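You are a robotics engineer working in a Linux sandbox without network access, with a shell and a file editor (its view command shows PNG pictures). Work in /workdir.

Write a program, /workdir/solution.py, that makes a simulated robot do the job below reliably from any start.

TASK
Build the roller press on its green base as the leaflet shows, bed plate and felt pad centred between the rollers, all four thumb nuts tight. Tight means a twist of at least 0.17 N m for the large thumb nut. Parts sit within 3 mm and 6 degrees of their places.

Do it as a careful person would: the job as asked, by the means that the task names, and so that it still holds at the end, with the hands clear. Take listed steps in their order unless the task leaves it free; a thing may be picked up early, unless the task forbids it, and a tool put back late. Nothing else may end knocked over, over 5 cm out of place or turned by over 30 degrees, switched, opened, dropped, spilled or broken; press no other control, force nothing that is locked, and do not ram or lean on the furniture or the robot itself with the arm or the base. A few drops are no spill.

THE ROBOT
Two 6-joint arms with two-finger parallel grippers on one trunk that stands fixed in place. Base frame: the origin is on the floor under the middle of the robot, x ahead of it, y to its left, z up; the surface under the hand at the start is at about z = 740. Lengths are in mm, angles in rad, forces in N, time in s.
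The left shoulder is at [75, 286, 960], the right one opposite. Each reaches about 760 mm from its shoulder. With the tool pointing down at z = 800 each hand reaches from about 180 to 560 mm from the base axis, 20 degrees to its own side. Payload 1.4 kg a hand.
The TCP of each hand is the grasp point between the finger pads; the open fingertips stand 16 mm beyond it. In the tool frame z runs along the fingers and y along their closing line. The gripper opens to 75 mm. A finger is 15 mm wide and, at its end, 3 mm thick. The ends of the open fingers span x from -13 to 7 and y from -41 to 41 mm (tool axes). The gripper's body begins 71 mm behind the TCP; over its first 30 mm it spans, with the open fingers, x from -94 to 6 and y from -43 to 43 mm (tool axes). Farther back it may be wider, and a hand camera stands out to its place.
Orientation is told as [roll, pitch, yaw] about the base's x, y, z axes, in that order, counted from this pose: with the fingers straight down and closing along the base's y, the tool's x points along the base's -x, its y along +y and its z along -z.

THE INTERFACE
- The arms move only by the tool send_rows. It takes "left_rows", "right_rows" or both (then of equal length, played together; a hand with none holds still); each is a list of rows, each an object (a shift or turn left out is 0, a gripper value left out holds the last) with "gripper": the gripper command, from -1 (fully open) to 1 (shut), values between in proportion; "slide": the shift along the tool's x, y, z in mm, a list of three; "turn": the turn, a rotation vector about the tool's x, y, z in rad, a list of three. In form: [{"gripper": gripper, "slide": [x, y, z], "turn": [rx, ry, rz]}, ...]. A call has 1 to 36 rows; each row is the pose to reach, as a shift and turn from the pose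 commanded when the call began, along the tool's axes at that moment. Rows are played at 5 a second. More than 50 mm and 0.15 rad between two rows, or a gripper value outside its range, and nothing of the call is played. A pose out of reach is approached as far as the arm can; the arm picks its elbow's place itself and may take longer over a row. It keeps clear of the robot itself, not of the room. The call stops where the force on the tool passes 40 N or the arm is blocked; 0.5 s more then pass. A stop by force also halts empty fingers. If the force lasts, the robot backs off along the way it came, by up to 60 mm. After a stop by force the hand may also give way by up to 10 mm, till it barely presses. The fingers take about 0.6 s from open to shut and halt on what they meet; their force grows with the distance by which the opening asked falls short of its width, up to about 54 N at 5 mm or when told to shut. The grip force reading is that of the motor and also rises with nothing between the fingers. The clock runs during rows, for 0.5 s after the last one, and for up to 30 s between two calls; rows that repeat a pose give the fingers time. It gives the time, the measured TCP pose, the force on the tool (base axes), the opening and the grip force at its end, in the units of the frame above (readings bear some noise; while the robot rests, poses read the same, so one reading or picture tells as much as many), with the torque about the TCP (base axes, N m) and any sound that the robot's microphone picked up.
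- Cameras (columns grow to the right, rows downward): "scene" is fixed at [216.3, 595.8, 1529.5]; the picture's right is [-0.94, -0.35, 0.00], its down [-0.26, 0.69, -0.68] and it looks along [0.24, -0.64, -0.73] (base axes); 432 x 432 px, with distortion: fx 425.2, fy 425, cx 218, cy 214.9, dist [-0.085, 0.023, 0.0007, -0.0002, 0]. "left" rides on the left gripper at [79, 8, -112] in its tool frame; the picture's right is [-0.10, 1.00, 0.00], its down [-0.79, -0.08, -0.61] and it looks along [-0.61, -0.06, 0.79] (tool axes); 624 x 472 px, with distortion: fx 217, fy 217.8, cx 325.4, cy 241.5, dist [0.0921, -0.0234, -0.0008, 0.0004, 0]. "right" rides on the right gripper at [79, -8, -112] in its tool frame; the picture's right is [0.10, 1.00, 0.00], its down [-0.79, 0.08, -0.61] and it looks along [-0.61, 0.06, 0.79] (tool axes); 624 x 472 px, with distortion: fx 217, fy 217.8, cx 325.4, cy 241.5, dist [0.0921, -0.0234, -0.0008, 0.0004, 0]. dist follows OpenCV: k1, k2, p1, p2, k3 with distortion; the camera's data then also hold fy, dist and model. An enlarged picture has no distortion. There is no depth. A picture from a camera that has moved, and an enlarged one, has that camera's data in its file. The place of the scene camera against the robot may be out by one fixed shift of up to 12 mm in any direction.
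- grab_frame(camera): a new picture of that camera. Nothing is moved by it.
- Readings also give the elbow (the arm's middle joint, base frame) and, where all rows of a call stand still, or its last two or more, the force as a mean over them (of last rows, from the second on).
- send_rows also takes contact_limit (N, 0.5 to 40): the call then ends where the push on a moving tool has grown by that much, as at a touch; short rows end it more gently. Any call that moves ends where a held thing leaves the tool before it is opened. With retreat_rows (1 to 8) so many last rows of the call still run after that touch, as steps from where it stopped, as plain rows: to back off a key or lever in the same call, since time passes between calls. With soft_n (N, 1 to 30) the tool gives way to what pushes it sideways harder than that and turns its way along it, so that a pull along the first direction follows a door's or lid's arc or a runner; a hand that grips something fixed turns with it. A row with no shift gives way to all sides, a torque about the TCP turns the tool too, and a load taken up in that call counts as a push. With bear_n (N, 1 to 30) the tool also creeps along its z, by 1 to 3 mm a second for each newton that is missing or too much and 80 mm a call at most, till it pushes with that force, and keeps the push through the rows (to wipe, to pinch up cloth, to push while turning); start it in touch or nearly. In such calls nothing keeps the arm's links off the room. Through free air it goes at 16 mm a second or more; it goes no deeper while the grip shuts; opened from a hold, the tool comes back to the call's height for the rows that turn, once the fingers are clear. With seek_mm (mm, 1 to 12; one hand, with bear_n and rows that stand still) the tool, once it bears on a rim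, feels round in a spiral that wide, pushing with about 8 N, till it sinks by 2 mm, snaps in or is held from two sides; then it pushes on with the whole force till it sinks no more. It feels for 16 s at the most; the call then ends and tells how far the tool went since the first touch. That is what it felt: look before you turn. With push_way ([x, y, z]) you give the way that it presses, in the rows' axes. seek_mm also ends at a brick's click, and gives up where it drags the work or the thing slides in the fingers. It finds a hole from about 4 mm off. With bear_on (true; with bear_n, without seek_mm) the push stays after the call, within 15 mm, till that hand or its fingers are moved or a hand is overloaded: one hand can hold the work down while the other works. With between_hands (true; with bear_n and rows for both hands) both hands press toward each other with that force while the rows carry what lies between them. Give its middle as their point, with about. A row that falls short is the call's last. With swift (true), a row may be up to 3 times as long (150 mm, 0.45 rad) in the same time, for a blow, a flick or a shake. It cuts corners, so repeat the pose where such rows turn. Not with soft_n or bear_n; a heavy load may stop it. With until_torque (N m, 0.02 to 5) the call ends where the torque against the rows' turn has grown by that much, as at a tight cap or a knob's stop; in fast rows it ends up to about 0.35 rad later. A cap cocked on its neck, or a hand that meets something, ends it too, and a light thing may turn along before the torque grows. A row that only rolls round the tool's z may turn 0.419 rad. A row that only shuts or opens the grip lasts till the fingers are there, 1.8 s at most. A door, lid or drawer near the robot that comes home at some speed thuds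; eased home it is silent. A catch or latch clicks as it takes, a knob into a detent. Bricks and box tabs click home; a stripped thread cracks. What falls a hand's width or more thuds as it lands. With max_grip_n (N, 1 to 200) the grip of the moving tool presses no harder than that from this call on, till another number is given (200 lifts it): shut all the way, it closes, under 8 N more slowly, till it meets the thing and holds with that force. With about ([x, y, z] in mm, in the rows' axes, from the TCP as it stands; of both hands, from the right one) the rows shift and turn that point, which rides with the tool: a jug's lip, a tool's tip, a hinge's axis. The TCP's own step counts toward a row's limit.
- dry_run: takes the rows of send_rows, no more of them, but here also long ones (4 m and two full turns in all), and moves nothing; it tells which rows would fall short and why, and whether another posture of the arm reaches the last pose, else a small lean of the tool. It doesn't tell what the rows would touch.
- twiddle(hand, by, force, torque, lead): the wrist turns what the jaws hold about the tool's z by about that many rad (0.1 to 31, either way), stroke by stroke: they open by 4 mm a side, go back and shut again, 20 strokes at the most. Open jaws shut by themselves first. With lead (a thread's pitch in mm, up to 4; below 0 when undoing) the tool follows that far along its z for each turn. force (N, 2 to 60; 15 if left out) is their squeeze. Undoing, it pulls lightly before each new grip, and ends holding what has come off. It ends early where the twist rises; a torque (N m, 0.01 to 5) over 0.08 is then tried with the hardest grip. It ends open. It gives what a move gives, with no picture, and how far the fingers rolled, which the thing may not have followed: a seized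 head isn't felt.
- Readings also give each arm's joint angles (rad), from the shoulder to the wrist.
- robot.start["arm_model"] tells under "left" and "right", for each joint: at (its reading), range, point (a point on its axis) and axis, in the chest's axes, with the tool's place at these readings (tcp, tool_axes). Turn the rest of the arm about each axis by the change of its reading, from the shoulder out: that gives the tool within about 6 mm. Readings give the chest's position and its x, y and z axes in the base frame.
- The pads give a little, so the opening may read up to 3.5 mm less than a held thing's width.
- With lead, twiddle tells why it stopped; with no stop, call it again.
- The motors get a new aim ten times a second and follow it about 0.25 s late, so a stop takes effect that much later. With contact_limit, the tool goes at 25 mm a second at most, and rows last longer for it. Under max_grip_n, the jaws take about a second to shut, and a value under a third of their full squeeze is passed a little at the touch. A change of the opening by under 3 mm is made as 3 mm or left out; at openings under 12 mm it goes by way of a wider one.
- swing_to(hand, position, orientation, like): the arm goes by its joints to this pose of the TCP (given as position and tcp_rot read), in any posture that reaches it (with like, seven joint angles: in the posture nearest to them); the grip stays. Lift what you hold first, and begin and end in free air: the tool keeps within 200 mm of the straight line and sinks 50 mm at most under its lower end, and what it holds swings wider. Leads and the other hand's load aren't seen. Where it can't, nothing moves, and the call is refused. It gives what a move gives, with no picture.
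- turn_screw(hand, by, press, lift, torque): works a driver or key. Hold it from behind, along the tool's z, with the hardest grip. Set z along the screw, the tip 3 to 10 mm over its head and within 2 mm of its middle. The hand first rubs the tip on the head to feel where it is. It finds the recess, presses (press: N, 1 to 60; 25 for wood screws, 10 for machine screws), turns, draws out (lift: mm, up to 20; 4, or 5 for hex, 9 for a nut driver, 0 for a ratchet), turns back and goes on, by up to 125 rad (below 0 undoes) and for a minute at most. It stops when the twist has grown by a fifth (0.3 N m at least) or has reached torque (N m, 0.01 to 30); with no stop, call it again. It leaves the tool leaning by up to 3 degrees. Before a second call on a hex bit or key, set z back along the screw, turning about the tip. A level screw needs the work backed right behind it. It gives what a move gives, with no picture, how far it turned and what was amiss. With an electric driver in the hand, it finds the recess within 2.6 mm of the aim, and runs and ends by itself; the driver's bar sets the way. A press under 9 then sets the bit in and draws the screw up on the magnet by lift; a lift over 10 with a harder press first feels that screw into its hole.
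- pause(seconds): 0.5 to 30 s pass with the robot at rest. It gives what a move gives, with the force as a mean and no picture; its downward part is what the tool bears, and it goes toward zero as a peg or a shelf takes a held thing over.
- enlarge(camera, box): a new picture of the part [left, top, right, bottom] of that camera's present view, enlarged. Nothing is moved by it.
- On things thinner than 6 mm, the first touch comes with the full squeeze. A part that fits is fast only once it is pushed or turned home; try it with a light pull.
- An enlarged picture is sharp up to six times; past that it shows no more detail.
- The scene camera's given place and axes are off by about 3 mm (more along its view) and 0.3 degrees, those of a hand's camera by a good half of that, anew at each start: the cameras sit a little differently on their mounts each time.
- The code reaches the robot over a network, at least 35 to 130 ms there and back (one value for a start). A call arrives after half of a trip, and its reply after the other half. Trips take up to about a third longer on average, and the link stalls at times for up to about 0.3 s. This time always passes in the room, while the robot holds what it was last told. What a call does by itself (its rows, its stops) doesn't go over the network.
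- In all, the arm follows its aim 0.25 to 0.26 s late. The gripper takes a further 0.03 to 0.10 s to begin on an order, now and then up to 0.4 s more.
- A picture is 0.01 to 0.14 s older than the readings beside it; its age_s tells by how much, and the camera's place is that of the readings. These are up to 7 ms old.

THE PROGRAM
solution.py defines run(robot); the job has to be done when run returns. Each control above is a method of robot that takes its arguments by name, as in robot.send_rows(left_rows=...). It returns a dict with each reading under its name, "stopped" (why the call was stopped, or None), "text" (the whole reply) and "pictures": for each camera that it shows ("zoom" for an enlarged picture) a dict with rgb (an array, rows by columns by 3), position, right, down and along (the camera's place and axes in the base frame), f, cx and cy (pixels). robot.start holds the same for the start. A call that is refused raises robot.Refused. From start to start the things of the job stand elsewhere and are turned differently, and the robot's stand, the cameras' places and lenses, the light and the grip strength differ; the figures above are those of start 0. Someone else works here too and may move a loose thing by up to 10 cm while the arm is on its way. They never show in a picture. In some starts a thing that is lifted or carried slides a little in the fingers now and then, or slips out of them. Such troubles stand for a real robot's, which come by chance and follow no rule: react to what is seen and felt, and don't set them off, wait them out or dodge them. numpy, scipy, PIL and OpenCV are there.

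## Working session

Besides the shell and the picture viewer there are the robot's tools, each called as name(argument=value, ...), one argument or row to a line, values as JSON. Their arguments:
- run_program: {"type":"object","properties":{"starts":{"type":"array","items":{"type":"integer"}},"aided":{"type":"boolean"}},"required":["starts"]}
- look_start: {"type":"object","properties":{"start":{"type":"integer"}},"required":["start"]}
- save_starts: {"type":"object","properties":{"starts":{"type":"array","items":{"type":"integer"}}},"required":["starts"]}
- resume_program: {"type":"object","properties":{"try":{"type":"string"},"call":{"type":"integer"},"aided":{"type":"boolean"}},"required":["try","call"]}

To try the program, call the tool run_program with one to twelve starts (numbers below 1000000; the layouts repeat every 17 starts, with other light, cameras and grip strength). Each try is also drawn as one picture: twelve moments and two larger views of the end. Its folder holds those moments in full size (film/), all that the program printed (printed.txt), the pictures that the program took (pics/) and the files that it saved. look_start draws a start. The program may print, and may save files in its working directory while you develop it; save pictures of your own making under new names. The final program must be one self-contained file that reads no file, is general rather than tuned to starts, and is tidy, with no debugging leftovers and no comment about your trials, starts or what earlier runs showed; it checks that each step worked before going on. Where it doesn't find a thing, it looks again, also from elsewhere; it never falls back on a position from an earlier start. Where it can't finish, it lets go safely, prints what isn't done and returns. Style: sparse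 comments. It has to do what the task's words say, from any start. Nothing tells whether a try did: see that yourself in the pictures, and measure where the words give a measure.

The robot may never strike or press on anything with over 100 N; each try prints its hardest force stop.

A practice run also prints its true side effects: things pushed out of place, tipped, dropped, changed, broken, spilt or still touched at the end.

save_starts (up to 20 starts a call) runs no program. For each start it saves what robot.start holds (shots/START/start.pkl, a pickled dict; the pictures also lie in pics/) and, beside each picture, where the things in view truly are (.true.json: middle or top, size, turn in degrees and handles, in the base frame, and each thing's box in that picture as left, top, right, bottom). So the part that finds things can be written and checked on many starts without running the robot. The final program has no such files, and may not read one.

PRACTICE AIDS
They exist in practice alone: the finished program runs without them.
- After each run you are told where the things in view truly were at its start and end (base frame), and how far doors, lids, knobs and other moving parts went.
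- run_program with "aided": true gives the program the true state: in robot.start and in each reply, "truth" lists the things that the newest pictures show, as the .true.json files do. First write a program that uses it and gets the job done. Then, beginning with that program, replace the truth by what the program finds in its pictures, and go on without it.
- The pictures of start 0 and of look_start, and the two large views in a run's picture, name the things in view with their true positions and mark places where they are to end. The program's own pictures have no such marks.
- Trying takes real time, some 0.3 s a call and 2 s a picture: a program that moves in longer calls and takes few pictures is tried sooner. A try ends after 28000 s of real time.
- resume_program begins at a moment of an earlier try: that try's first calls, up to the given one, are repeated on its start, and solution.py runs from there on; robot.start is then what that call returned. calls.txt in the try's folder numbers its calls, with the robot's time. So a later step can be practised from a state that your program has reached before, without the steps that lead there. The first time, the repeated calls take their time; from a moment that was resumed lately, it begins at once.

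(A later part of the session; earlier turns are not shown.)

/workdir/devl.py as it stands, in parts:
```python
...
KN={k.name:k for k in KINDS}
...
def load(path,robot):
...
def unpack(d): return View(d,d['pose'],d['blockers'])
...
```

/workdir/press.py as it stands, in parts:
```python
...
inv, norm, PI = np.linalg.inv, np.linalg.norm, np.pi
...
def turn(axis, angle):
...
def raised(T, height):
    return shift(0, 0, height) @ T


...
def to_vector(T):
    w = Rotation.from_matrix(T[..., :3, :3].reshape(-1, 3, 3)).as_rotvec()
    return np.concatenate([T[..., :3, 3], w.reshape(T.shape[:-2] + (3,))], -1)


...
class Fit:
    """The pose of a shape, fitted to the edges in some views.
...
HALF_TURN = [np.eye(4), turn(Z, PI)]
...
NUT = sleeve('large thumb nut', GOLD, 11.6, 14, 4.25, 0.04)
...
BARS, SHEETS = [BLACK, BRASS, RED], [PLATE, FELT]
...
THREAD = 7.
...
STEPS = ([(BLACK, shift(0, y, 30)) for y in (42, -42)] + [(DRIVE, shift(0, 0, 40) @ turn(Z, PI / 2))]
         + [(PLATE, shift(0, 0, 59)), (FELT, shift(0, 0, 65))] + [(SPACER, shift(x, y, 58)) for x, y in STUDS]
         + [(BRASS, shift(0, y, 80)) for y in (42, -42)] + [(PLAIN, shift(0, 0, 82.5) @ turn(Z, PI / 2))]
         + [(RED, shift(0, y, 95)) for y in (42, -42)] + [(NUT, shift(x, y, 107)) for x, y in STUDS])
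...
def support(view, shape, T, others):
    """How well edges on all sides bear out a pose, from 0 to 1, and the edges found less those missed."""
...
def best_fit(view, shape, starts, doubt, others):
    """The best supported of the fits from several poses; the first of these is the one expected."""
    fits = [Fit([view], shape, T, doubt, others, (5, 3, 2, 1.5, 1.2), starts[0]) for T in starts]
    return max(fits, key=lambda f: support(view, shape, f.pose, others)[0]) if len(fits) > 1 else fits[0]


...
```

```bash
cd /workdir; ./lg 044_start7 5 | sed -n '/tighten 1428/,/deliver large/p' | cut -c1-110 | awk 'NR<32 || (NR>125)' | head -60
```

```text
STEP tighten 1428.2
   base 0.79 [1.1 -0 -1] [0 -0 -0]
 strokes left 3.53 8
    stroke 3.53 3.81 [-0.8 -2 7.3] [-0.12, -0.15, 0.06]
    stroke 7.07 -2.04 [0.6 0.1 5.9] [-0.11, -0.16, 0.07]
    stroke 10.6 -0.95 [0.8 0.5 4.4] [-0.14, -0.05, 0.09]
    stroke 14.14 -1.19 [0.5 -0.1 3.9] [-0.11, -0.21, 0.06]
    stroke 17.67 -0.15 [0.9 0.3 2.1] [-0.02, 0.09, 0.07]
    stroke 21.21 -0.27 [0.5 0.7 1] [0.07, 0.16, 0.06]
    stroke 24.74 1.24 [0.4 -0.5 0.1] [-0.04, 0.01, 0.08]
    stroke 28.27 -0.59 [0.5 -0.2 1.6] [-0.13, -0.15, 0.06]
    stroke 31.81 0.63 [1.2 0.4 0.7] [-0.06, 0.08, 0.07]
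    stroke 35.34 0.79 [0.7 -0 -0.8] [-0.17, -0.16, 0.06]
  STOPPED stopped in row 12 (left hand): the torque grew by the amount asked; th [-0.4 0.8 1.1 1.2 0.1 1.2] []
    stroke 38.35 0.05 [0.4 1.2 -1.1] [0.01, 0.06, -0.32]
    pull -0.79 [1.3 0.5 0.9] [0.09, 0.0, 0.31] 1 200
    pull -1.32 [1.5 0.7 1] [0.04, 0.01, 0.24] 0 200
    pull -0.61 [2 1.5 0.6] [0.04, 0.01, 0.21] 0 200
    pull -0.21 [2.1 1.5 0.6] [0.02, 0.0, 0.22] 0 200
    pull 0.49 [2.4 1.7 -0.4] [-0.02, 0.02, 0.19] 0 200
  STOPPED stopped in row 4 (left hand): the torque grew by the amount asked; the [-0.3 0.8 1.1 1.3 -0.1 -1.7] 
    stroke 41.23 -0.22 [1.2 2.8 0.1] [-0.06, -0.13, -0.14]
    pull 0.6 [2.6 2.7 -0.4] [0.08, 0.19, 0.23] 0 200
    pull 0.66 [2.1 1.8 -0.7] [0.03, 0.07, 0.19] 0 200
  STOPPED stopped in row 4 (left hand): the torque grew by the amount asked; the [-0.3 0.8 1.1 1.3 -0.1 -1.8] 
    stroke 42.54 -0.36 [1.2 3.2 0.1] [0.01, -0.09, -0.21]
    pull -0.55 [2 1.7 0.6] [0.08, 0.17, 0.3] 0 200
    pull 0.55 [2.4 1.3 -0.6] [0.06, -0.01, 0.29] 0 200
    pull -0.45 [2.3 2 0.5] [0.05, 0.03, 0.26] 0 200
    pull 0.15 [2.3 2 -0.1] [0.05, 0.07, 0.27] 0 200
    pull -0.14 [2.5 2.5 -0] [0.03, 0.05, 0.27] 0 200
    stroke 72.65 0.88 [1.5 4 -1.3] [-0.04, -0.08, -0.2]
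    pull -0.31 [2.9 3 0.3] [0.06, 0.04, 0.15] 0 200
  STOPPED stopped in row 3 (left hand): the torque grew by the amount asked; the [-0.3 0.8 1.1 1.2 -0.1 -1.6] 
    stroke 73.43 0.57 [1.4 3.2 -1.3] [0.0, -0.02, -0.21]
    pull 0.92 [2.6 2.9 -0.4] [0.05, 0.05, 0.15] 0 200
  STOPPED stopped in row 3 (left hand): the torque grew by the amount asked; the [-0.3 0.8 1.1 1.3 -0.1 -1.6] 
    stroke 74.22 -1.83 [1.8 2.6 0.6] [-0.02, -0.11, -0.16]
    pull -0.55 [2.9 2.8 0.2] [0.08, 0.13, 0.14] 0 200
  STOPPED stopped in row 3 (left hand): the torque grew by the amount asked; the [-0.3 0.8 1.1 1.2 -0.1 -1.6] 
    stroke 75.01 0.83 [1.9 3.2 -1.8] [0.0, -0.04, -0.19]
    pull -0.5 [3.1 3.3 -0.4] [0.1, 0.19, 0.13] 0 200
  STOPPED stopped in row 3 (left hand): the torque grew by the amount asked; the [-0.3 0.8 1.1 1.3 -0.1 -1.6] 
    stroke 75.79 0.31 [1.9 3.4 -0.9] [0.0, -0.05, -0.23]
    pull -0.2 [2.6 2.9 -0.8] [0.05, 0.16, 0.11] 0 200
  STOPPED stopped in row 3 (left hand): the torque grew by the amount asked; the [-0.3 0.8 1.1 1.2 -0.1 -1.6] 
    stroke 76.58 0.35 [1.9 3.2 -2.4] [-0.01, -0.03, -0.23]
    pull 1.48 [3 3 -1] [0.06, 0.04, 0.16] 0 200
  STOPPED stopped in row 3 (left hand): the torque grew by the amount asked; the [-0.3 0.8 1.1 1.3 -0.1 -1.6] 
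    stroke 77.36 -1.48 [1.6 2.5 1.1] [-0.04, -0.04, -0.21]
    pull 0.19 [3 3 0.5] [0.11, 0.08, 0.15] 0 200
  STOPPED stopped in row 3 (left hand): the torque grew by the amount asked; the [-0.3 0.8 1.1 1.2 -0.2 -1.6] 
    stroke 78.15 0.5 [1.9 3 -1.3] [-0.03, -0.06, -0.18]
    pull 0.68 [2.5 2.6 -1] [0.07, 0.07, 0.16] 0 200
  STOPPED stopped in row 3 (left hand): the torque grew by the amount asked; the [-0.3 0.8 1.1 1.3 -0.1 -1.6] 
    stroke 78.93 -0.34 [1.7 2.8 -0.1] [-0.04, -0.06, -0.24]
    pull -1.24 [2.7 2.7 0.8] [0.06, 0.17, 0.14] 0 200
  STOPPED stopped in row 3 (left hand): the torque grew by the amount asked; the [-0.3 0.8 1.1 1.3 -0.1 -1.7] 
    stroke 79.72 0.93 [1.7 3.7 -1.7] [-0.03, -0.07, -0.25]
    pull 0.4 [2.9 3.5 -0.1] [0.11, 0.16, 0.13] 0 200
```

```bash
cd /workdir; cat > nuts.py <<'EOF'
import sys,re,glob
for d in sorted(glob.glob('runs/'+sys.argv[1])):
    L=open(d+'/log.txt').read(); g=re.findall(r'gripped 1[34]\.\d ([\d.]+)',L)
    print('==',d,g[:2])
    for blk in L.split('STEP ')[1:]:
        if blk.startswith('tighten'):
            o=[]
            for l in blk.splitlines():
                w=l.split()
                if w[0]=='strokes': o.append(w[1][0]+w[3]+'°')
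                if w[0]=='base': o.append('B'+re.sub(r'\s+',' ',l[l.index('['):l.index(']')+1]))
                if w[0]=='stroke':
                    if o[-1][0]=='<': o.pop()
                    o.append('<%.0f>'%float(w[1]))
                if w[0]=='pull': o.append('%d'%round(100*float(w[-3][:-1]))+"'"*(w[-1]=='200'))
            print(' ',' '.join(o)[:int(sys.argv[2]) if len(sys.argv)>2 else 130])
EOF
python nuts.py '044_start[47]'; python nuts.py '044_start1[456]'
```

```text
== runs/044_start4 ['51.3', '50.0']
  B[ 0.3 0. -0.7] l8° <38> 24' 16' <40> 16' <40> 13' <41> 22' 22' 18' <43> 19' <44> 11' <45> 16' <45> 14' <46> 16' <47> 12' <48> 15'
  B[ 0.7 -0.2 -0.6] l8° <60> 17' <61> 17' <62> 22' 20' <63> 23' 20' <65> 20' <65> 21' 20' <67> 21' 13' <68> 22' 21' 20' <70> 24' 21'
  B[ 0.8 -0.6 -0.3] l8° <38> 46 43
  B[ 0.1 1.3 -0.1] l0° <39> 17' <39> 37' 41'
  B[ 0.4 -0.5 0.3] l0° <38> 39 41
  B[ 0.3 -0.4 -0.2] l8° 41 40
  B[-0.147 -0.04 0.152] l8° 10' <40> 28' 31' 28' 31' 13' <43> 32' 32'
  B[ 1.3 -0.2 -0.4] l0° 26' 28' 27' 24' 23' 21' 21' 17' <45> 18' <46> 21' 21' 22' 20' <48> 20' <49> 16' <50> 21' 17' <51> 19' <52> 2
  B[-0.7 0.1 0.7] l0° 19' <40> 23' 24' 29' 29' 25' 31' 29' 29' 32' 33'
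== runs/044_start7 ['51.0', '51.4']
  B[ 1.1 -0. -1. ] l8° <38> 31' 24' 21' 22' 19' <41> 23' 19' <43> 30' 29' 26' 27' 27' 22' 20' <46> 22' 20' <48> 20' <49> 20' <49> 25
  B[ 0.7 -0.3 -0.7] l8° <60> 15' <61> 15' <62> 15' <63> 22' 18' <64> 21' 19' <65> 17' <66> 22' 19' <67> 27' 21' 21' 21' 17' <70> 14'
  B[ 0. -0.7 -1.4] l8° <38> 18' <39> 21' 18' <41> 17' <41> 18' <42> 16' <43> 19' <44> 18' <45> 19' <45> 21' 23' 19' <47> 15' <48> 16
  B[ 0.7 -0.9 -0.9] l8° <60> 23' 30' 27' 26' 31' 31'
  B[ 1.3 1.3 -0.3] l1° <38> 15' <39> 31' 9' <41> 28' 29' 34' 32'
  B[ 1.6 0.8 -0.2] l0° <38> 16' <39> 26' 23' 20' <41> 28' 23' 24' 23' 26' 27' 29' 29' 32' 32'
  B[ 0.6 -0.6 -1.1] l8° 46 43
  B[-0.5 -1.2 -1.6] l8° 46 42
  B[ 1.2 0.1 -0.3] l0° 40 40
  B[ 0.2 0.7 -0.3] l0° 41 44
== runs/044_start14 ['57.1', '56.3']
  B[-0.3 -0.7 -0.2] l8° <38> 39 41
  B[-0.4 0.3 -0.7] l8° <38> 32' 68'
  B[-0.3 1.7 -0.3] l0° <38> 31' 60'
  B[0.8 0.2 0.1] l0° <38> 17' <39> 40' 36'
  B[ 0.3 -0.105 -0.257] l8° 12' <40> 52' 54'
  B[-0.2 0.4 -1. ] l8° 19' <40> 35' 40'
  B[-2. 2. -0.3] l0° 19' <40> 59' 79'
  B[ 0.5 -0.6 -0.4] l0° 39 38
== runs/044_start15 ['54.0', '53.9']
  B[ 0.3 -0.5 0.5] l8° <38> 28' 56' 42'
  B[ 0.1 -0.4 -0. ] l8° <38> 29' 16' <40> 16' <40> 19' <41> 16' <42> 21' 16' <43> 15' <44> 18' <45> 12' <46> 17' <46> 14' <47> 15' <
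  B[-0.9 -1.4 0.4] l8° <60> 12' <61> 16' <62> 15' <63> 17' <63> 14' <64> 18' <65> 17' <66> 18' <67> 13' <67> 18' <68> 11' <69> 15' <
  B[-1.2 -1.3 0.7] l0° <39> 35 26' 49' 43'
  B[ 0.5 -0.2 0.1] l0° <39> 32' 30' 34' 36'
  B[-0.7 -0.7 0.3] l8° 17' <40> 45' 42'
  B[ 0.1 -2.1 0.3] l8° 31' 49'
  B[-1.3 -1.5 0.7] l0° 18' <42> 45' 50'
  B[-1.1 -1.6 0.8] l0° 21' 34' 36'
== runs/044_start16 ['50.2', '50.4']
  B[-0.5 -3.7 0.6] l8° <38> 51 51
  B[ 0.9 0. -0.5] l8° <38> -6' <39> 24' 39' 41'
  B[ 1. 1.1 -0.2] l0° <39> 49 43
  B[ 1.1 1.5 -0.4] l0° <39> 41 41
  B[-1.3 -2.9 0.4] l8° 23' 44' 49'
  B[ 1.4 -0.9 -0.6] l8° 45 43
  B[ 0.9 0.3 -0.2] l0° 16' <41> 38' 41'
  B[ 1.5 -0.2 0.1] l0° 24' 30' 31' 33'
```

```bash
cd /workdir; cp -r src tmp/src_ctx10a; cat > t23.py <<'EOF'
from devl import *
import glob
def cases(pat):
    for f in sorted(glob.glob(f'runs/{pat}/dbg/*.pkl')):
        v,k,T,others,tag=pickle.load(open(f,'rb'))
        if tag=='base': B=T
        if tag=='verify' and KN[k] not in SHEETS:
            kind=KN[k]; seat=min((F@raised(s,THREAD*(kind is NUT))@tw for kk,s in STEPS if kk is kind for F in HALF_TURN for tw in kind.twins[:1]),key=lambda s:norm((B@s-T)[:3,3])+norm((B@s-T)[:3,:3]))
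            yield f,unpack(v),kind,B,seat,others
if __name__=='__main__':
  for f,view,kind,B,seat,others in cases(sys.argv[1]):
    if kind not in BARS: continue
    T=B@seat; doubt=np.array([1.5,1.5,1.5,.03,.03,.03]); t0=time.time()
    f0=best_fit(view,kind.shape,[T],doubt,others)
    poses=[raised(T,h)@turn(Y,t) for h in (4,8,12,16) for t in (-.13,0,.13)]
    fs=[Fit([view],kind.shape,U,[1,1,3,.03,.06,.02],others,(5,3,2,1.2)) for U in poses]
    f1=max(fs,key=lambda f:support(view,kind.shape,f.pose,others)[0])
    d=to_vector(inv(T)@f1.pose)
    print(f[9:-4],kind.name[:5],'%.2f %.2f'%(f0.score,support(view,kind.shape,f0.pose,others)[0]),round(f0.count),'| %.2f %.2f'%(f1.score,support(view,kind.shape,f1.pose,others)[0]),d[:3].round(1),d[4].round(2),'***'*int(d[2]>3))
EOF
timeout 570 python t23.py '044_start*' | sed -E 's/ +/ /g; s/start//; s/dbg.//' | awk '{printf "%s%s", $0, (NR%2?"   ;  ":"\n")}'
```

```text
0/019 black 0.72 0.67 131 | 0.73 0.68 [-0.5 0.5 2. ] 0.01    ;  0/038 black 0.76 0.66 51 | 0.77 0.63 [-0.1 -0.2 9. ] -0.15 ***
0/105 brass 0.87 0.80 153 | 0.88 0.84 [0.4 0.5 1.7] 0.01    ;  0/111 brass 0.75 0.63 133 | 0.66 0.53 [ 0.2 1.4 16.3] 0.17 ***
0/126 red b 0.72 0.55 110 | 0.90 0.84 [0.3 0.3 4.3] 0.01 ***   ;  0/128 red b 0.87 0.82 111 | 0.92 0.90 [0.6 0.2 6.5] 0.12 ***
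0/134 red b 0.76 0.68 136 | 0.75 0.59 [0.7 0. 3.2] -0.15 ***   ;  11/016 black 0.61 0.50 109 | 0.59 0.47 [ 0.1 -0.4 3.5] 0.01 ***
11/028 black 0.66 0.57 86 | 0.62 0.56 [-0.4 -0.4 1.4] -0.0    ;  12/036 black 0.76 0.62 94 | 0.71 0.73 [-0.7 -0. 0.8] -0.0 
12/045 black 0.73 0.63 49 | 0.60 0.49 [ 0.1 -0.5 8.6] -0.14 ***   ;  12/151 brass 0.64 0.54 156 | 0.74 0.67 [-0.8 0.1 7.4] 0.1 ***
12/157 brass 0.69 0.60 154 | 0.66 0.59 [ 0.2 -0.2 5.8] -0.15 ***   ;  12/178 red b 0.80 0.58 111 | 0.85 0.71 [0.3 0.6 7.4] 0.01 ***
12/180 red b 0.53 0.38 88 | 0.71 0.63 [-0.1 -0.5 10.9] 0.19 ***   ;  12/202 red b 0.76 0.68 84 | 0.71 0.64 [-0.8 0. 1.1] 0.01 
14/022 black 0.61 0.58 112 | 0.60 0.56 [-0.1 -0.3 2.6] 0.01    ;  14/032 black 0.66 0.58 84 | 0.68 0.62 [-0.3 0.3 1.1] 0.0 
14/102 brass 0.67 0.59 151 | 0.72 0.67 [-0.4 0.4 3.8] 0.05 ***   ;  14/111 brass 0.79 0.74 157 | 0.76 0.67 [ 0.8 -0.1 3.5] 0.01 ***
14/126 red b 0.77 0.58 119 | 0.77 0.69 [0.8 0.8 4. ] -0.08 ***   ;  14/137 red b 0.89 0.87 81 | 0.89 0.91 [-0.1 -0.1 0. ] 0.01 
15/010 black 0.61 0.52 115 | 0.59 0.50 [-0.2 -0.2 2.6] 0.01    ;  15/020 black 0.77 0.67 60 | 0.66 0.59 [0.1 0.1 6.7] -0.14 ***
15/085 brass 0.82 0.77 155 | 0.79 0.69 [-0.7 0.7 2.5] 0.02    ;  15/091 brass 0.78 0.71 155 | 0.69 0.62 [0.6 0.4 5.3] -0.14 ***
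15/111 red b 0.89 0.81 118 | 0.90 0.86 [ 0.6 -0.9 3.4] -0.04 ***   ;  15/119 red b 0.68 0.52 98 | 0.93 0.85 [0.4 0.3 3.7] -0.0 ***
15/121 red b 0.87 0.64 136 | 0.91 0.88 [-0.6 0.2 2.8] 0.01    ;  16/020 black 0.61 0.56 115 | 0.60 0.52 [-0. -0.3 2.4] 0.01 
16/033 black 0.67 0.55 49 | 0.67 0.51 [-0.4 -0.4 2.1] 0.12    ;  16/107 brass 0.85 0.79 161 | 0.83 0.72 [0.7 0. 3.5] 0.0 ***
16/113 brass 0.83 0.75 154 | 0.71 0.61 [-0.5 0. 3.4] 0.14 ***   ;  16/132 red b 0.69 0.64 102 | 0.67 0.59 [0.4 0.1 1.2] -0.02 
16/140 red b 0.83 0.76 98 | 0.79 0.66 [-0.2 -0.2 1.2] -0.0    ;  2/025 black 0.54 0.46 117 | 0.51 0.45 [-0.4 0.2 2.6] 0.02 
2/031 black 0.59 0.47 84 | 0.52 0.45 [-0.1 -0.2 2.2] 0.0    ;  2/086 brass 0.64 0.50 153 | 0.64 0.57 [-0.5 0.2 6.5] 0.06 ***
2/092 brass 0.66 0.58 152 | 0.62 0.54 [ 0.3 -0.1 7.7] -0.11 ***   ;  2/109 red b 0.88 0.77 96 | 0.74 0.62 [ 0.3 -0.3 4.8] 0.15 ***
2/115 red b 0.67 0.60 110 | 0.68 0.58 [-0.8 -0.7 10.9] 0.06 ***   ;  4/017 black 0.82 0.78 88 | 0.80 0.75 [-0.6 -0. 1.1] -0.01 
4/026 black 0.72 0.62 85 | 0.71 0.57 [-0.2 0.6 2.2] -0.01    ;  4/079 brass 0.83 0.79 142 | 0.64 0.52 [-0. -0.2 4.5] -0.09 ***
4/085 brass 0.79 0.74 136 | 0.61 0.52 [0.1 0.2 6.2] -0.14 ***   ;  4/106 red b 0.83 0.69 103 | 0.81 0.68 [-0.1 0.5 1.6] -0.01 
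4/112 red b 0.68 0.56 103 | 0.78 0.62 [-0.8 0.5 4. ] -0.06 ***   ;  7/010 black 0.66 0.55 112 | 0.66 0.56 [-0.1 0.4 2.9] 0.01 
7/016 black 0.65 0.57 88 | 0.65 0.59 [0.3 0.6 1. ] -0.0    ;  7/104 brass 0.79 0.66 157 | 0.78 0.67 [-0.6 0.5 8.2] -0.02 ***
7/110 brass 0.79 0.74 156 | 0.80 0.77 [-0.6 -0.5 2.9] 0.04    ;  7/125 red b 0.70 0.65 142 | 0.66 0.60 [ 0.5 1.2 13.8] -0.16 ***
7/131 red b 0.80 0.67 118 | 0.74 0.72 [0.1 0.7 4.8] -0.13 ***   ;  8/010 black 0.57 0.50 114 | 0.57 0.51 [0.1 0.6 3.9] 0.02 ***
8/016 black 0.74 0.62 86 | 0.74 0.63 [-0.2 0.4 1. ] -0.0    ;  8/080 brass 0.75 0.65 153 | 0.80 0.74 [0.1 0.9 2.3] 0.02 
8/086 brass 0.76 0.68 135 | 0.66 0.55 [ 0.4 0.8 17.2] 0.17 ***   ;  8/101 red b 0.83 0.72 97 | 0.82 0.72 [-0.5 0.2 0.8] 0.03 
8/110 red b 0.58 0.41 91 | 0.59 0.55 [0.3 0.2 5.8] -0.01 ***   ;  9/016 black 0.83 0.63 42 | 0.73 0.67 [0.1 0.2 1.9] -0.05 
9/030 black 0.71 0.51 26 | 0.60 0.47 [-0.1 -0.1 2.5] -0.0    ;  9/089 brass 0.85 0.81 159 | 0.73 0.63 [ 0.8 -0.3 5.8] -0.13 ***
9/095 brass 0.79 0.73 151 | 0.68 0.58 [-0.2 -0.1 7. ] -0.02 ***   ;  9/110 red b 0.77 0.69 100 | 0.75 0.65 [ 0.3 -0. 4.4] 0.14 ***
9/116 red b 0.78 0.69 115 | 0.84 0.69 [-0. 0.1 3.3] -0.0 ***   ;  
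```

```bash
cd /workdir; ./lg 044_start12 5 | sed -n '/deliver large/,/tighten/p' | grep -v "look\|blob" | cut -c1-130 | head -16; grep FINAL runs/044_start12/log.txt | cut -c1-200; for k in "red bar" "brass" "black"; do echo $k; for d in runs/044_*; do grep -A1 "deliver $k" $d/log.txt | grep -o "w[0-9]*/[0-9]* [^;]* d[0-9]*$" | awk '{printf "%s:%s ", substr($1,1,3), $NF}'; done; echo; done; cat runs/04[1-4]*/log.txt | grep "TRUTH released" | sed -E 's/\[|\]//g' | awk '{print $5}' | sort -n | uniq -c | awk '{printf "%s×%s ", $2, $1}'
```

```text
STEP deliver large thumb nut 2160.2
 plan 1.34 [414.5 239.1 756] l w23/47 10°/1.54>10°/1.16 d7
   refit 0.83 0.82 [-1.1 -0.3 -0] [0 0 0.052]
   gripped 22.6 59.3 [1.4 1.1 0.1] [-0.006 0.006 -0]
   held 0.74 [1.4 -0.1 -0.3] [-0 -0.027 0] 22.6
   held 0.87 [0.012 -0.007 -0.004] [0 0.001 -0] 22.6
   base 0.85 [0.4 -2.3 -0.6] [-0.001 -0.003 0]
   entered 1.34 -5.87 [2.6 -1.1]
   seated 0.09 [0.5 0.2] [-2 -24 17 -19 -10 22]
   base 0.79 [0.9 -3.4 -0.3] [0.001 -0.004 0]
   measure 0.87 0.83 69.21 [0.29 0.121 0.104] [0.004 -0.005 0]
STEP tighten 2195.7
FINAL 15 [(np.float64(259.5), 'large thu', [-239.1, -14.6, -100.0], 0), (np.float64(6.0), 'red bar', [0.3, 0.0, 6.0], 8), (np.float64(2.2), 'hard felt', [2.0, 1.0, 0.0], 0)]
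red bar
w14:d3 w14:d3 w14:d10 w14:d3 w14:d3 w14:d3 w14:d3 w14:d10 w14:d10 w14:d3 w14:d10 w14:d10 w14:d0 w14:d0 w14:d10 w14:d3 w14:d10 w14:d3 w14:d3 
brass
w14:d0 w14:d0 w14:d0 w14:d0 w14:d0 w14:d0 w14:d0 w14:d0 w14:d0 w14:d0 w14:d0 w14:d0 w14:d0 w14:d0 w14:d0 w14:d0 w14:d0 w14:d0 w14:d0 w14:d0 
black
w14:d3 w14:d0 w14:d0 w14:d3 w14:d0 w14:d0 w14:d0 w14:d3 w14:d0 w14:d3 w14:d0 w14:d3 w14:d0 w14:d3 w14:d0 w14:d0 w14:d0 w14:d3 w14:d0 w14:d3 w14:d0 w14:d0 
30.×58 40.×19 58.×152 59.×14 62.×3 65.×16 68.×1 80.×45 82.×14 85.×1 95.×30 99.×8 101.×2 102.×1 107.×22 108.×2 114.×14 
```

```bash
cd /workdir; grep -E "TRUTH released.* (99|101|102|108|62|68|85)\. ?\]" runs/04[1-4]*/log.txt | sed -E 's/ +/ /g' | cut -c6-100; for s in 0 15; do ./lg 044_start$s 5 | sed -n '/deliver red bar/,/tighten/p' | grep -v "look\|blob\|held\|aligned\|refit" | cut -c1-130 | head -30; done
```

```text
042_start10/log.txt: TRUTH released [-25.7 42.6 108. ] -33.0 0
042_start10/log.txt: TRUTH released [-25.7 42.6 108. ] -33.0 0
042_start6/log.txt: TRUTH released [ 0.3 -42. 99. ] 0.0 1
044_start0/log.txt: TRUTH released [ 0. 42. 99.] 0.0 0
044_start0/log.txt: TRUTH released [ 0. 42. 99.] 0.0 0
044_start12/log.txt: TRUTH released [ 1.1 -5. 62. ] 4.0 2
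044_start12/log.txt: TRUTH released [ 0. -1. 68.] 1.0 6
044_start12/log.txt: TRUTH released [-1. -0. 85.] 1.0 4
044_start12/log.txt: TRUTH released [ 0.3 42. 102. ] 0.0 8
044_start12/log.txt: TRUTH released [ 0.3 42. 101. ] 0.0 8
044_start14/log.txt: TRUTH released [ 4. -1.1 62. ] 1.0 2
044_start14/log.txt: TRUTH released [ 0.7 41. 99. ] 180.0 1
044_start14/log.txt: TRUTH released [ 0.7 41. 99. ] 180.0 1
044_start15/log.txt: TRUTH released [ -0.8 -41.3 99. ] -180.0 0
044_start15/log.txt: TRUTH released [ -0.8 -41.3 99. ] -180.0 0
044_start15/log.txt: TRUTH released [-0.1 42.4 99. ] -1.0 0
044_start16/log.txt: TRUTH released [-3. -1. 62.] 1.0 6
044_start8/log.txt: TRUTH released [ 1. -42. 101.] 0.0 8
STEP deliver red bar 1268.1
 plan 8.88 [397.2 -185.3 753.9] r w14/38 30°/2.06>30°/1.04 d3
   gripped 13.3 54.0 [-0.8 0.7 -0.3] [-0 0.003 -0]
   base 0.69 [0.6 -0.3 0.6] [-0.003 -0.002 0.001]
   entered 2.13 -5.51 [0.3 0.1]
   seated 0.71 [2.1 0.2] [-3 -25 19 -16 -13 -1]
     TRUTH released [0 42 99] 0.0 0
   base 0.71 [0.1 -0.6 0.6] [-0.003 -0.002 -0]
   measure 0.87 0.75 99.64 [2.3 0.5 2.4] [0.032 0.004 0.007]
   base 0.79 [-0.6 0.4 -0.4] [0.001 -0 -0.002]
   measure 0.87 0.82 111.24 [0.7 0.1 2.7] [0.005 -0.003 0.01]
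STEP deliver red bar 1326.3
 plan 6.61 [467.7 -163.2 754.2] r w14/38 20°/1.56>20°/1.10 d3
   gripped 13.3 54.1 [-0.3 0.6 -0.5] [-0.003 0.005 0.001]
   base 0.77 [1.5 0.3 -0.1] [-0 -0.005 -0.001]
   entered 1.38 -7.04 [-0.1 -0.4]
   seated 0.85 [-0.1 0.5] [0 -30 30 -30 2 -12]
     TRUTH released [0 42 99] 0.0 0
     TRUTH released [-0 -42 95] 180.0 0
   base 0.84 [-0.9 -1 0.3] [-0.001 -0.003 -0.004]
   measure 0.76 0.69 133.46 [-0.299 0.102 0.007] [-0.025 -0.01 -0.011]
STEP deliver large thumb nut 1362.5
 plan 1.38 [444.9 210.4 756] l w23/47 30°/1.53>30°/1.38 d7
   gripped 22.6 53.6 [1.2 -0.1 1.1] [-0.002 -0.007 0.003]
   base 0.78 [-0.7 0.2 -0.2] [0.001 -0 -0.001]
   entered 1.23 -8.0 [-0.5 -1.2]
   seated 1.28 [-0.6 -0.3] [-4 -27 26 -28 -9 -8]
     TRUTH released [26 42 114] 34.0 0
   base 0.81 [0.118 -0.127 -0.054] [0.001 -0.001 -0]
   measure 0.77 0.75 86.95 [0.126 0.002 0.186] [0.001 0.002 -0]
STEP deliver red bar 1205.7
 plan 9.16 [347.4 -145 752.8] r w14/38 1°/2.11>0°/1.32 @[400 -45 754]; l w14/38 20°/1.25>20°/1.56 d3
   gripped 13.1 53.8 [-1 0.2 0.6] [0 0.002 -0.004]
   gripped 13.4 53.5 [0.6 0 -0.4] [0.001 -0.007 0.001]
   base 0.83 [-0.9 -1.5 1.1] [-0.001 0.002 0.001]
   entered 1.76 -10.21 [-2.3 0.7]
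   seated 0.41 [-0 0.6] [3 19 15 -16 13 -2]
     TRUTH released [-0.8 -41.3 99] -180.0 0
   base 0.76 [-0.149 -0.192 0.254] [0.004 0 0]
   measure 0.89 0.81 117.92 [0.6 0.9 -2] [-0.008 -0.003 0.003]
STEP deliver red bar 1283.6
 plan 1000000.0 [626.6 64.1 749.5] 
 drag right [-114.7 -80.3 0] [614 34.8 769.6] 51.28 [0.5 1.1 1.2 -0.1 -0.1 -0.9]
   pressed [-2.4 -0.5 -2] [-6.3, -3.7, 3.9]
   dragged [-0.8 3.9 -2.2] [3.3, 3.1, -0.5]
 TROUBLE the red bar lay awkwardly
STEP deliver red bar 1317.3
  swing right False [1.7 -3.3 8.3 -3.8 2.2 0.6]
 plan 8.32 [518.2 -11.9 754.5] r w14/38 40°/1.53>40°/1.22 d6
   gripped 13.1 54.1 [-0 0.3 -1.6] [-0.001 -0 0.002]
   base 0.82 [0.9 -0.1 -0.9] [-0.001 -0.002 -0.006]
   entered 1.95 -0.45 [-1.5 -1.1]
   WIGGLED -10.3 [0.278 -0.08]
   seated -1.53 [0.2 0.9] [4 -20 2 -2 21 8]
     TRUTH released [-0.8 -41.3 99] -180.0 0
     TRUTH released [-0.1 42.4 99] -1.0 0
   base 0.73 [1.3 1.1 -0.3] [0.001 -0 0.002]
   measure 0.93 0.85 84.58 [1.7 0.3 2.9] [-0.001 -0.004 -0.013]
  swing left False [-1.8 0.1 1.2 2.6 -2.3 -0.8]
   base 0.77 [-0.4 0.1 0.4] [0.001 0.001 0.002]
```

```bash
cd /workdir; python - <<'EOF'
import glob,re
for d in sorted(glob.glob('runs/044*')):
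    L=open(d+'/log.txt').read(); o=[]
    for blk in L.split('STEP ')[1:]:
        if blk.startswith('centre'):
            ls=blk.splitlines()
            for i,l in enumerate(ls):
                n=[float(x) for x in re.findall(r'-?\d+\.?\d*',l)]
                if l.startswith('  sheet') and n[2]<62:
                    t=[float(x) for x in re.findall(r'-?\d+\.?\d*',ls[i+1])] if i+1<len(ls) and 'TRUTH' in ls[i+1] else [0]*5
                    o.append('(%.1f %.1f %d e%.1f%s)'%(n[0],n[1],100*n[3],abs(n[1])+72*abs(n[3]),'HIGH'*(t[2]>60)))
                if l.startswith(' adjust'): o.append('adj'+l.split()[3][:3])
                if 'TROUBLE' in l: o.append('T')
            o.append('|')
    print(d[9:],' '.join(o))
EOF
./lg 044_start7 5 | sed -n '/centre 568/,/deliver white/p' | cut -c1-120 | head -12; ./lg 044_start7 5 | sed -n '/deliver brass saddle 979/,/deliver plain/p' | grep -v "look\|blob" | cut -c1-110 | head -52
```

```text
start0 (2.8 -0.4 1 e1.1) adjw56 (-3.3 -0.3 -1 e1.0) adjw56 (0.9 -0.8 0 e0.8) | (-0.2 -1.3 0 e1.3) adjw54 (-0.1 -0.8 0 e0.8) | (-0.5 -0.2 -1 e0.9) | (0.0 -0.7 -1 e1.4) |
start11 (-3.6 -0.7 0 e0.7) adjw56 (0.1 -0.5 1 e1.2) | (1.1 -0.7 1 e1.4) adjw54 (0.2 -0.9 0 e0.9) |
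start12 (0.9 4.4 -6 e8.7HIGH) adjw56 (-1.4 -0.3 -2 e1.7HIGH) | (-1.3 -0.4 -2 e1.8HIGH) | (-1.2 -0.7 0 e0.7HIGH) |
start14 (-3.2 1.0 2 e2.4HIGH) adjw56 (1.0 0.1 -1 e0.8) | (2.1 0.0 -1 e0.7) adjw56 (-0.2 -0.0 -1 e0.7) adjw54 (-0.1 0.8 0 e0.8) | (-0.1 0.7 0 e0.7) | (-0.1 0.7 0 e0.7) |
start15 (-3.2 -0.4 1 e1.1) adjw56 (-0.3 -0.4 0 e0.4) | (-0.2 0.0 0 e0.0) adjw54 (0.9 0.3 0 e0.3) | (-0.1 -0.2 2 e1.6) | (-0.5 0.5 0 e0.5) |
start16 (2.7 0.5 1 e1.2HIGH) adjw56 (-1.5 -0.4 0 e0.4) | (-0.3 -0.9 0 e0.9) | (-1.5 -0.9 0 e0.9) adjw56 (1.4 -0.4 1 e1.1) | (1.3 -0.3 1 e1.0) |
start2 (-1.2 -0.5 1 e1.2) | (-1.1 -0.3 1 e1.0) | (-1.2 -0.1 1 e0.8) | (-0.9 -0.1 1 e0.8) |
start4 (1.7 0.3 1 e1.0) | (0.7 0.3 1 e1.0) | (1.2 -1.2 0 e1.2) adjw56 (0.3 -0.6 0 e0.6) | (0.3 -0.7 0 e0.7) |
start7 (-2.3 -0.3 1 e1.0) adjw56 (-0.6 -0.8 0 e0.8) | T | (0.5 -0.9 0 e0.9) adjw54 (-0.6 -0.3 0 e0.3) | (-0.4 -0.1 0 e0.1) | (-0.3 -0.3 -1 e1.0) |
start8 (-4.6 0.4 -1 e1.1) adjw56 (0.4 0.5 -1 e1.2) | (1.3 0.6 0 e0.6) | (0.3 0.4 0 e0.4) | (0.3 0.5 -1 e1.2) |
start9 (-1.0 -0.1 -1 e0.8) | (-0.9 -0.5 -1 e1.2) adjw54 (-0.9 -0.5 1 e1.2) | (-0.7 0.2 0 e0.2) | (0.2 -0.2 0 e0.2) |
STEP centre 568.0
   base 0.81 [-2 1 0.2] [0.002 0 -0.004]
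   measure 0.82 0.63 133.35 [-2.4 0.2 0] [-0 -0 -0.004]
  sheet [-2.4 0.2 65] -0.0
     TRUTH centre [3 -1.1 65] 0.0 0
   measure 0.41 0.29 202.37 [0.152 0.282 -0.001] [0 0 -0.002]
 TROUBLE the press bed plate is not to be made out
STEP centre 576.9
  swing left False [0.2 -0 2 2.1 0 0.2]
   base 0.8 [0.6 0.2 0.1] [0 -0.001 0]
   measure 0.84 0.61 112.33 [-0.044 -0.076 0.003] [-0 0 0.002]
  sheet [-2.5 0.1 65] -0.0
STEP deliver brass saddle 979.0
 plan 1.44 [399.1 485 759.4] l w14/38 20°/1.39>20°/1.45 d0
   refit 0.92 0.89 [-1.9 1.1 0.5] [0.001 0.001 0.008]
   gripped 13.8 50.7 [-0.1 -0.8 0.5] [0.013 -0.011 0.001]
   held 0.94 [-1 0.4 -0.2] [-0.004 0.018 -0.003] 13.8
   held 0.84 [-0.118 0.186 0.058] [0.01 0.006 0.002] 13.8
   base 0.84 [-0.3 -0.4 0.3] [0.001 -0 -0.001]
     TRUTH aligned [0.8 45 132] 0.0 1
   entered 1.21 -1.17 [-0.7 -0.6]
   WIGGLED -1.0 [-1.8 -6.1]
   held 0.84 [-0.031 0.053 0.097] [0.007 0.005 0.002] 13.8
   base 0.85 [0.2 -0.4 -0.3] [0.003 -0 0]
     TRUTH aligned [-3.2 45.1 134] 0.0 2
   entered 2.07 -0.33 [3 -1]
   WIGGLED -0.29 [1.5 -4.1]
   held 0.86 [-0.004 0.017 0.041] [0.003 0.008 0.001] 13.8
   base 0.83 [0.2 -0.3 -0] [0.002 -0 -0]
     TRUTH aligned [2.8 44 129] 0.0 0
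   entered 2.18 -0.7 [-1.6 -0.3]
   WIGGLED -0.46 [-4 -3.9]
   held 0.85 [-0.017 -0.03 0.068] [-0.001 0.002 0.001] 13.8
   base 0.84 [0.4 -0.3 -0.1] [0.002 -0.001 -0]
     TRUTH aligned [-0.2 45 130] 0.0 1
   entered 1.63 -0.62 [-0.5 -1.1]
   WIGGLED -0.13 [-2.4 -5.2]
   held 0.91 [-0.001 -0.06 0.025] [-0.009 0.002 0] 13.8
   base 0.81 [-0.2 -0.4 -0.1] [0.001 -0.001 -0.002]
     TRUTH aligned [-4.2 45.1 131] 0.0 2
   entered 2.21 -0.3 [4.8 -0.9]
   WIGGLED 0.09 [0.3 -4]
   held 0.91 [0.012 -0.001 0.017] [-0.001 0.004 0] 13.8
   base 0.84 [-0.1 -0.5 -0.1] [0.002 -0 -0]
     TRUTH aligned [3.7 42.9 132] 0.0 0
   entered 1.3 -0.24 [-2.5 -0.4]
   WIGGLED -0.25 [-6.4 -3.8]
 TROUBLE the brass saddle does not go to its seat
STEP deliver brass saddle 1145.2
  swing left False [0.5 11.9 5.1 0.4 -13.3 0.8]
 plan 1.45 [398.1 415 759] l w14/38 20°/1.81>20°/1.45 d0
   refit 0.88 0.81 [-0.1 0.2 0.4] [-0.003 0.006 -0.001]
   gripped 13.8 50.6 [0.4 0.1 2.2] [0 -0.001 0.002]
   held 0.89 [-0.9 0.5 -0.4] [-0.005 0.001 -0] 13.8
   held 0.85 [-0.121 0.17 -0.066] [0.011 0.011 0.001] 13.8
   base 0.83 [-0.3 -0.5 0.1] [0.002 0.001 -0.002]
     TRUTH aligned [-1.2 44 133] 180.0 1
   entered 0.96 -6.42 [0.6 1.5]
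   WIGGLED again 0 -0.04 [0.6 0.3]
   seated -0.04 [0.6 0.3] [-1 0 11 -10 7 12]
     TRUTH released [0.7 42 80] 180.0 0
   base 0.81 [-0.276 -0.132 -0.075] [0.002 -0.002 -0.003]
   measure 0.79 0.66 157.24 [-0.5 0.5 0.1] [0.002 -0.015 0.002]
STEP deliver brass saddle 1210.1
```

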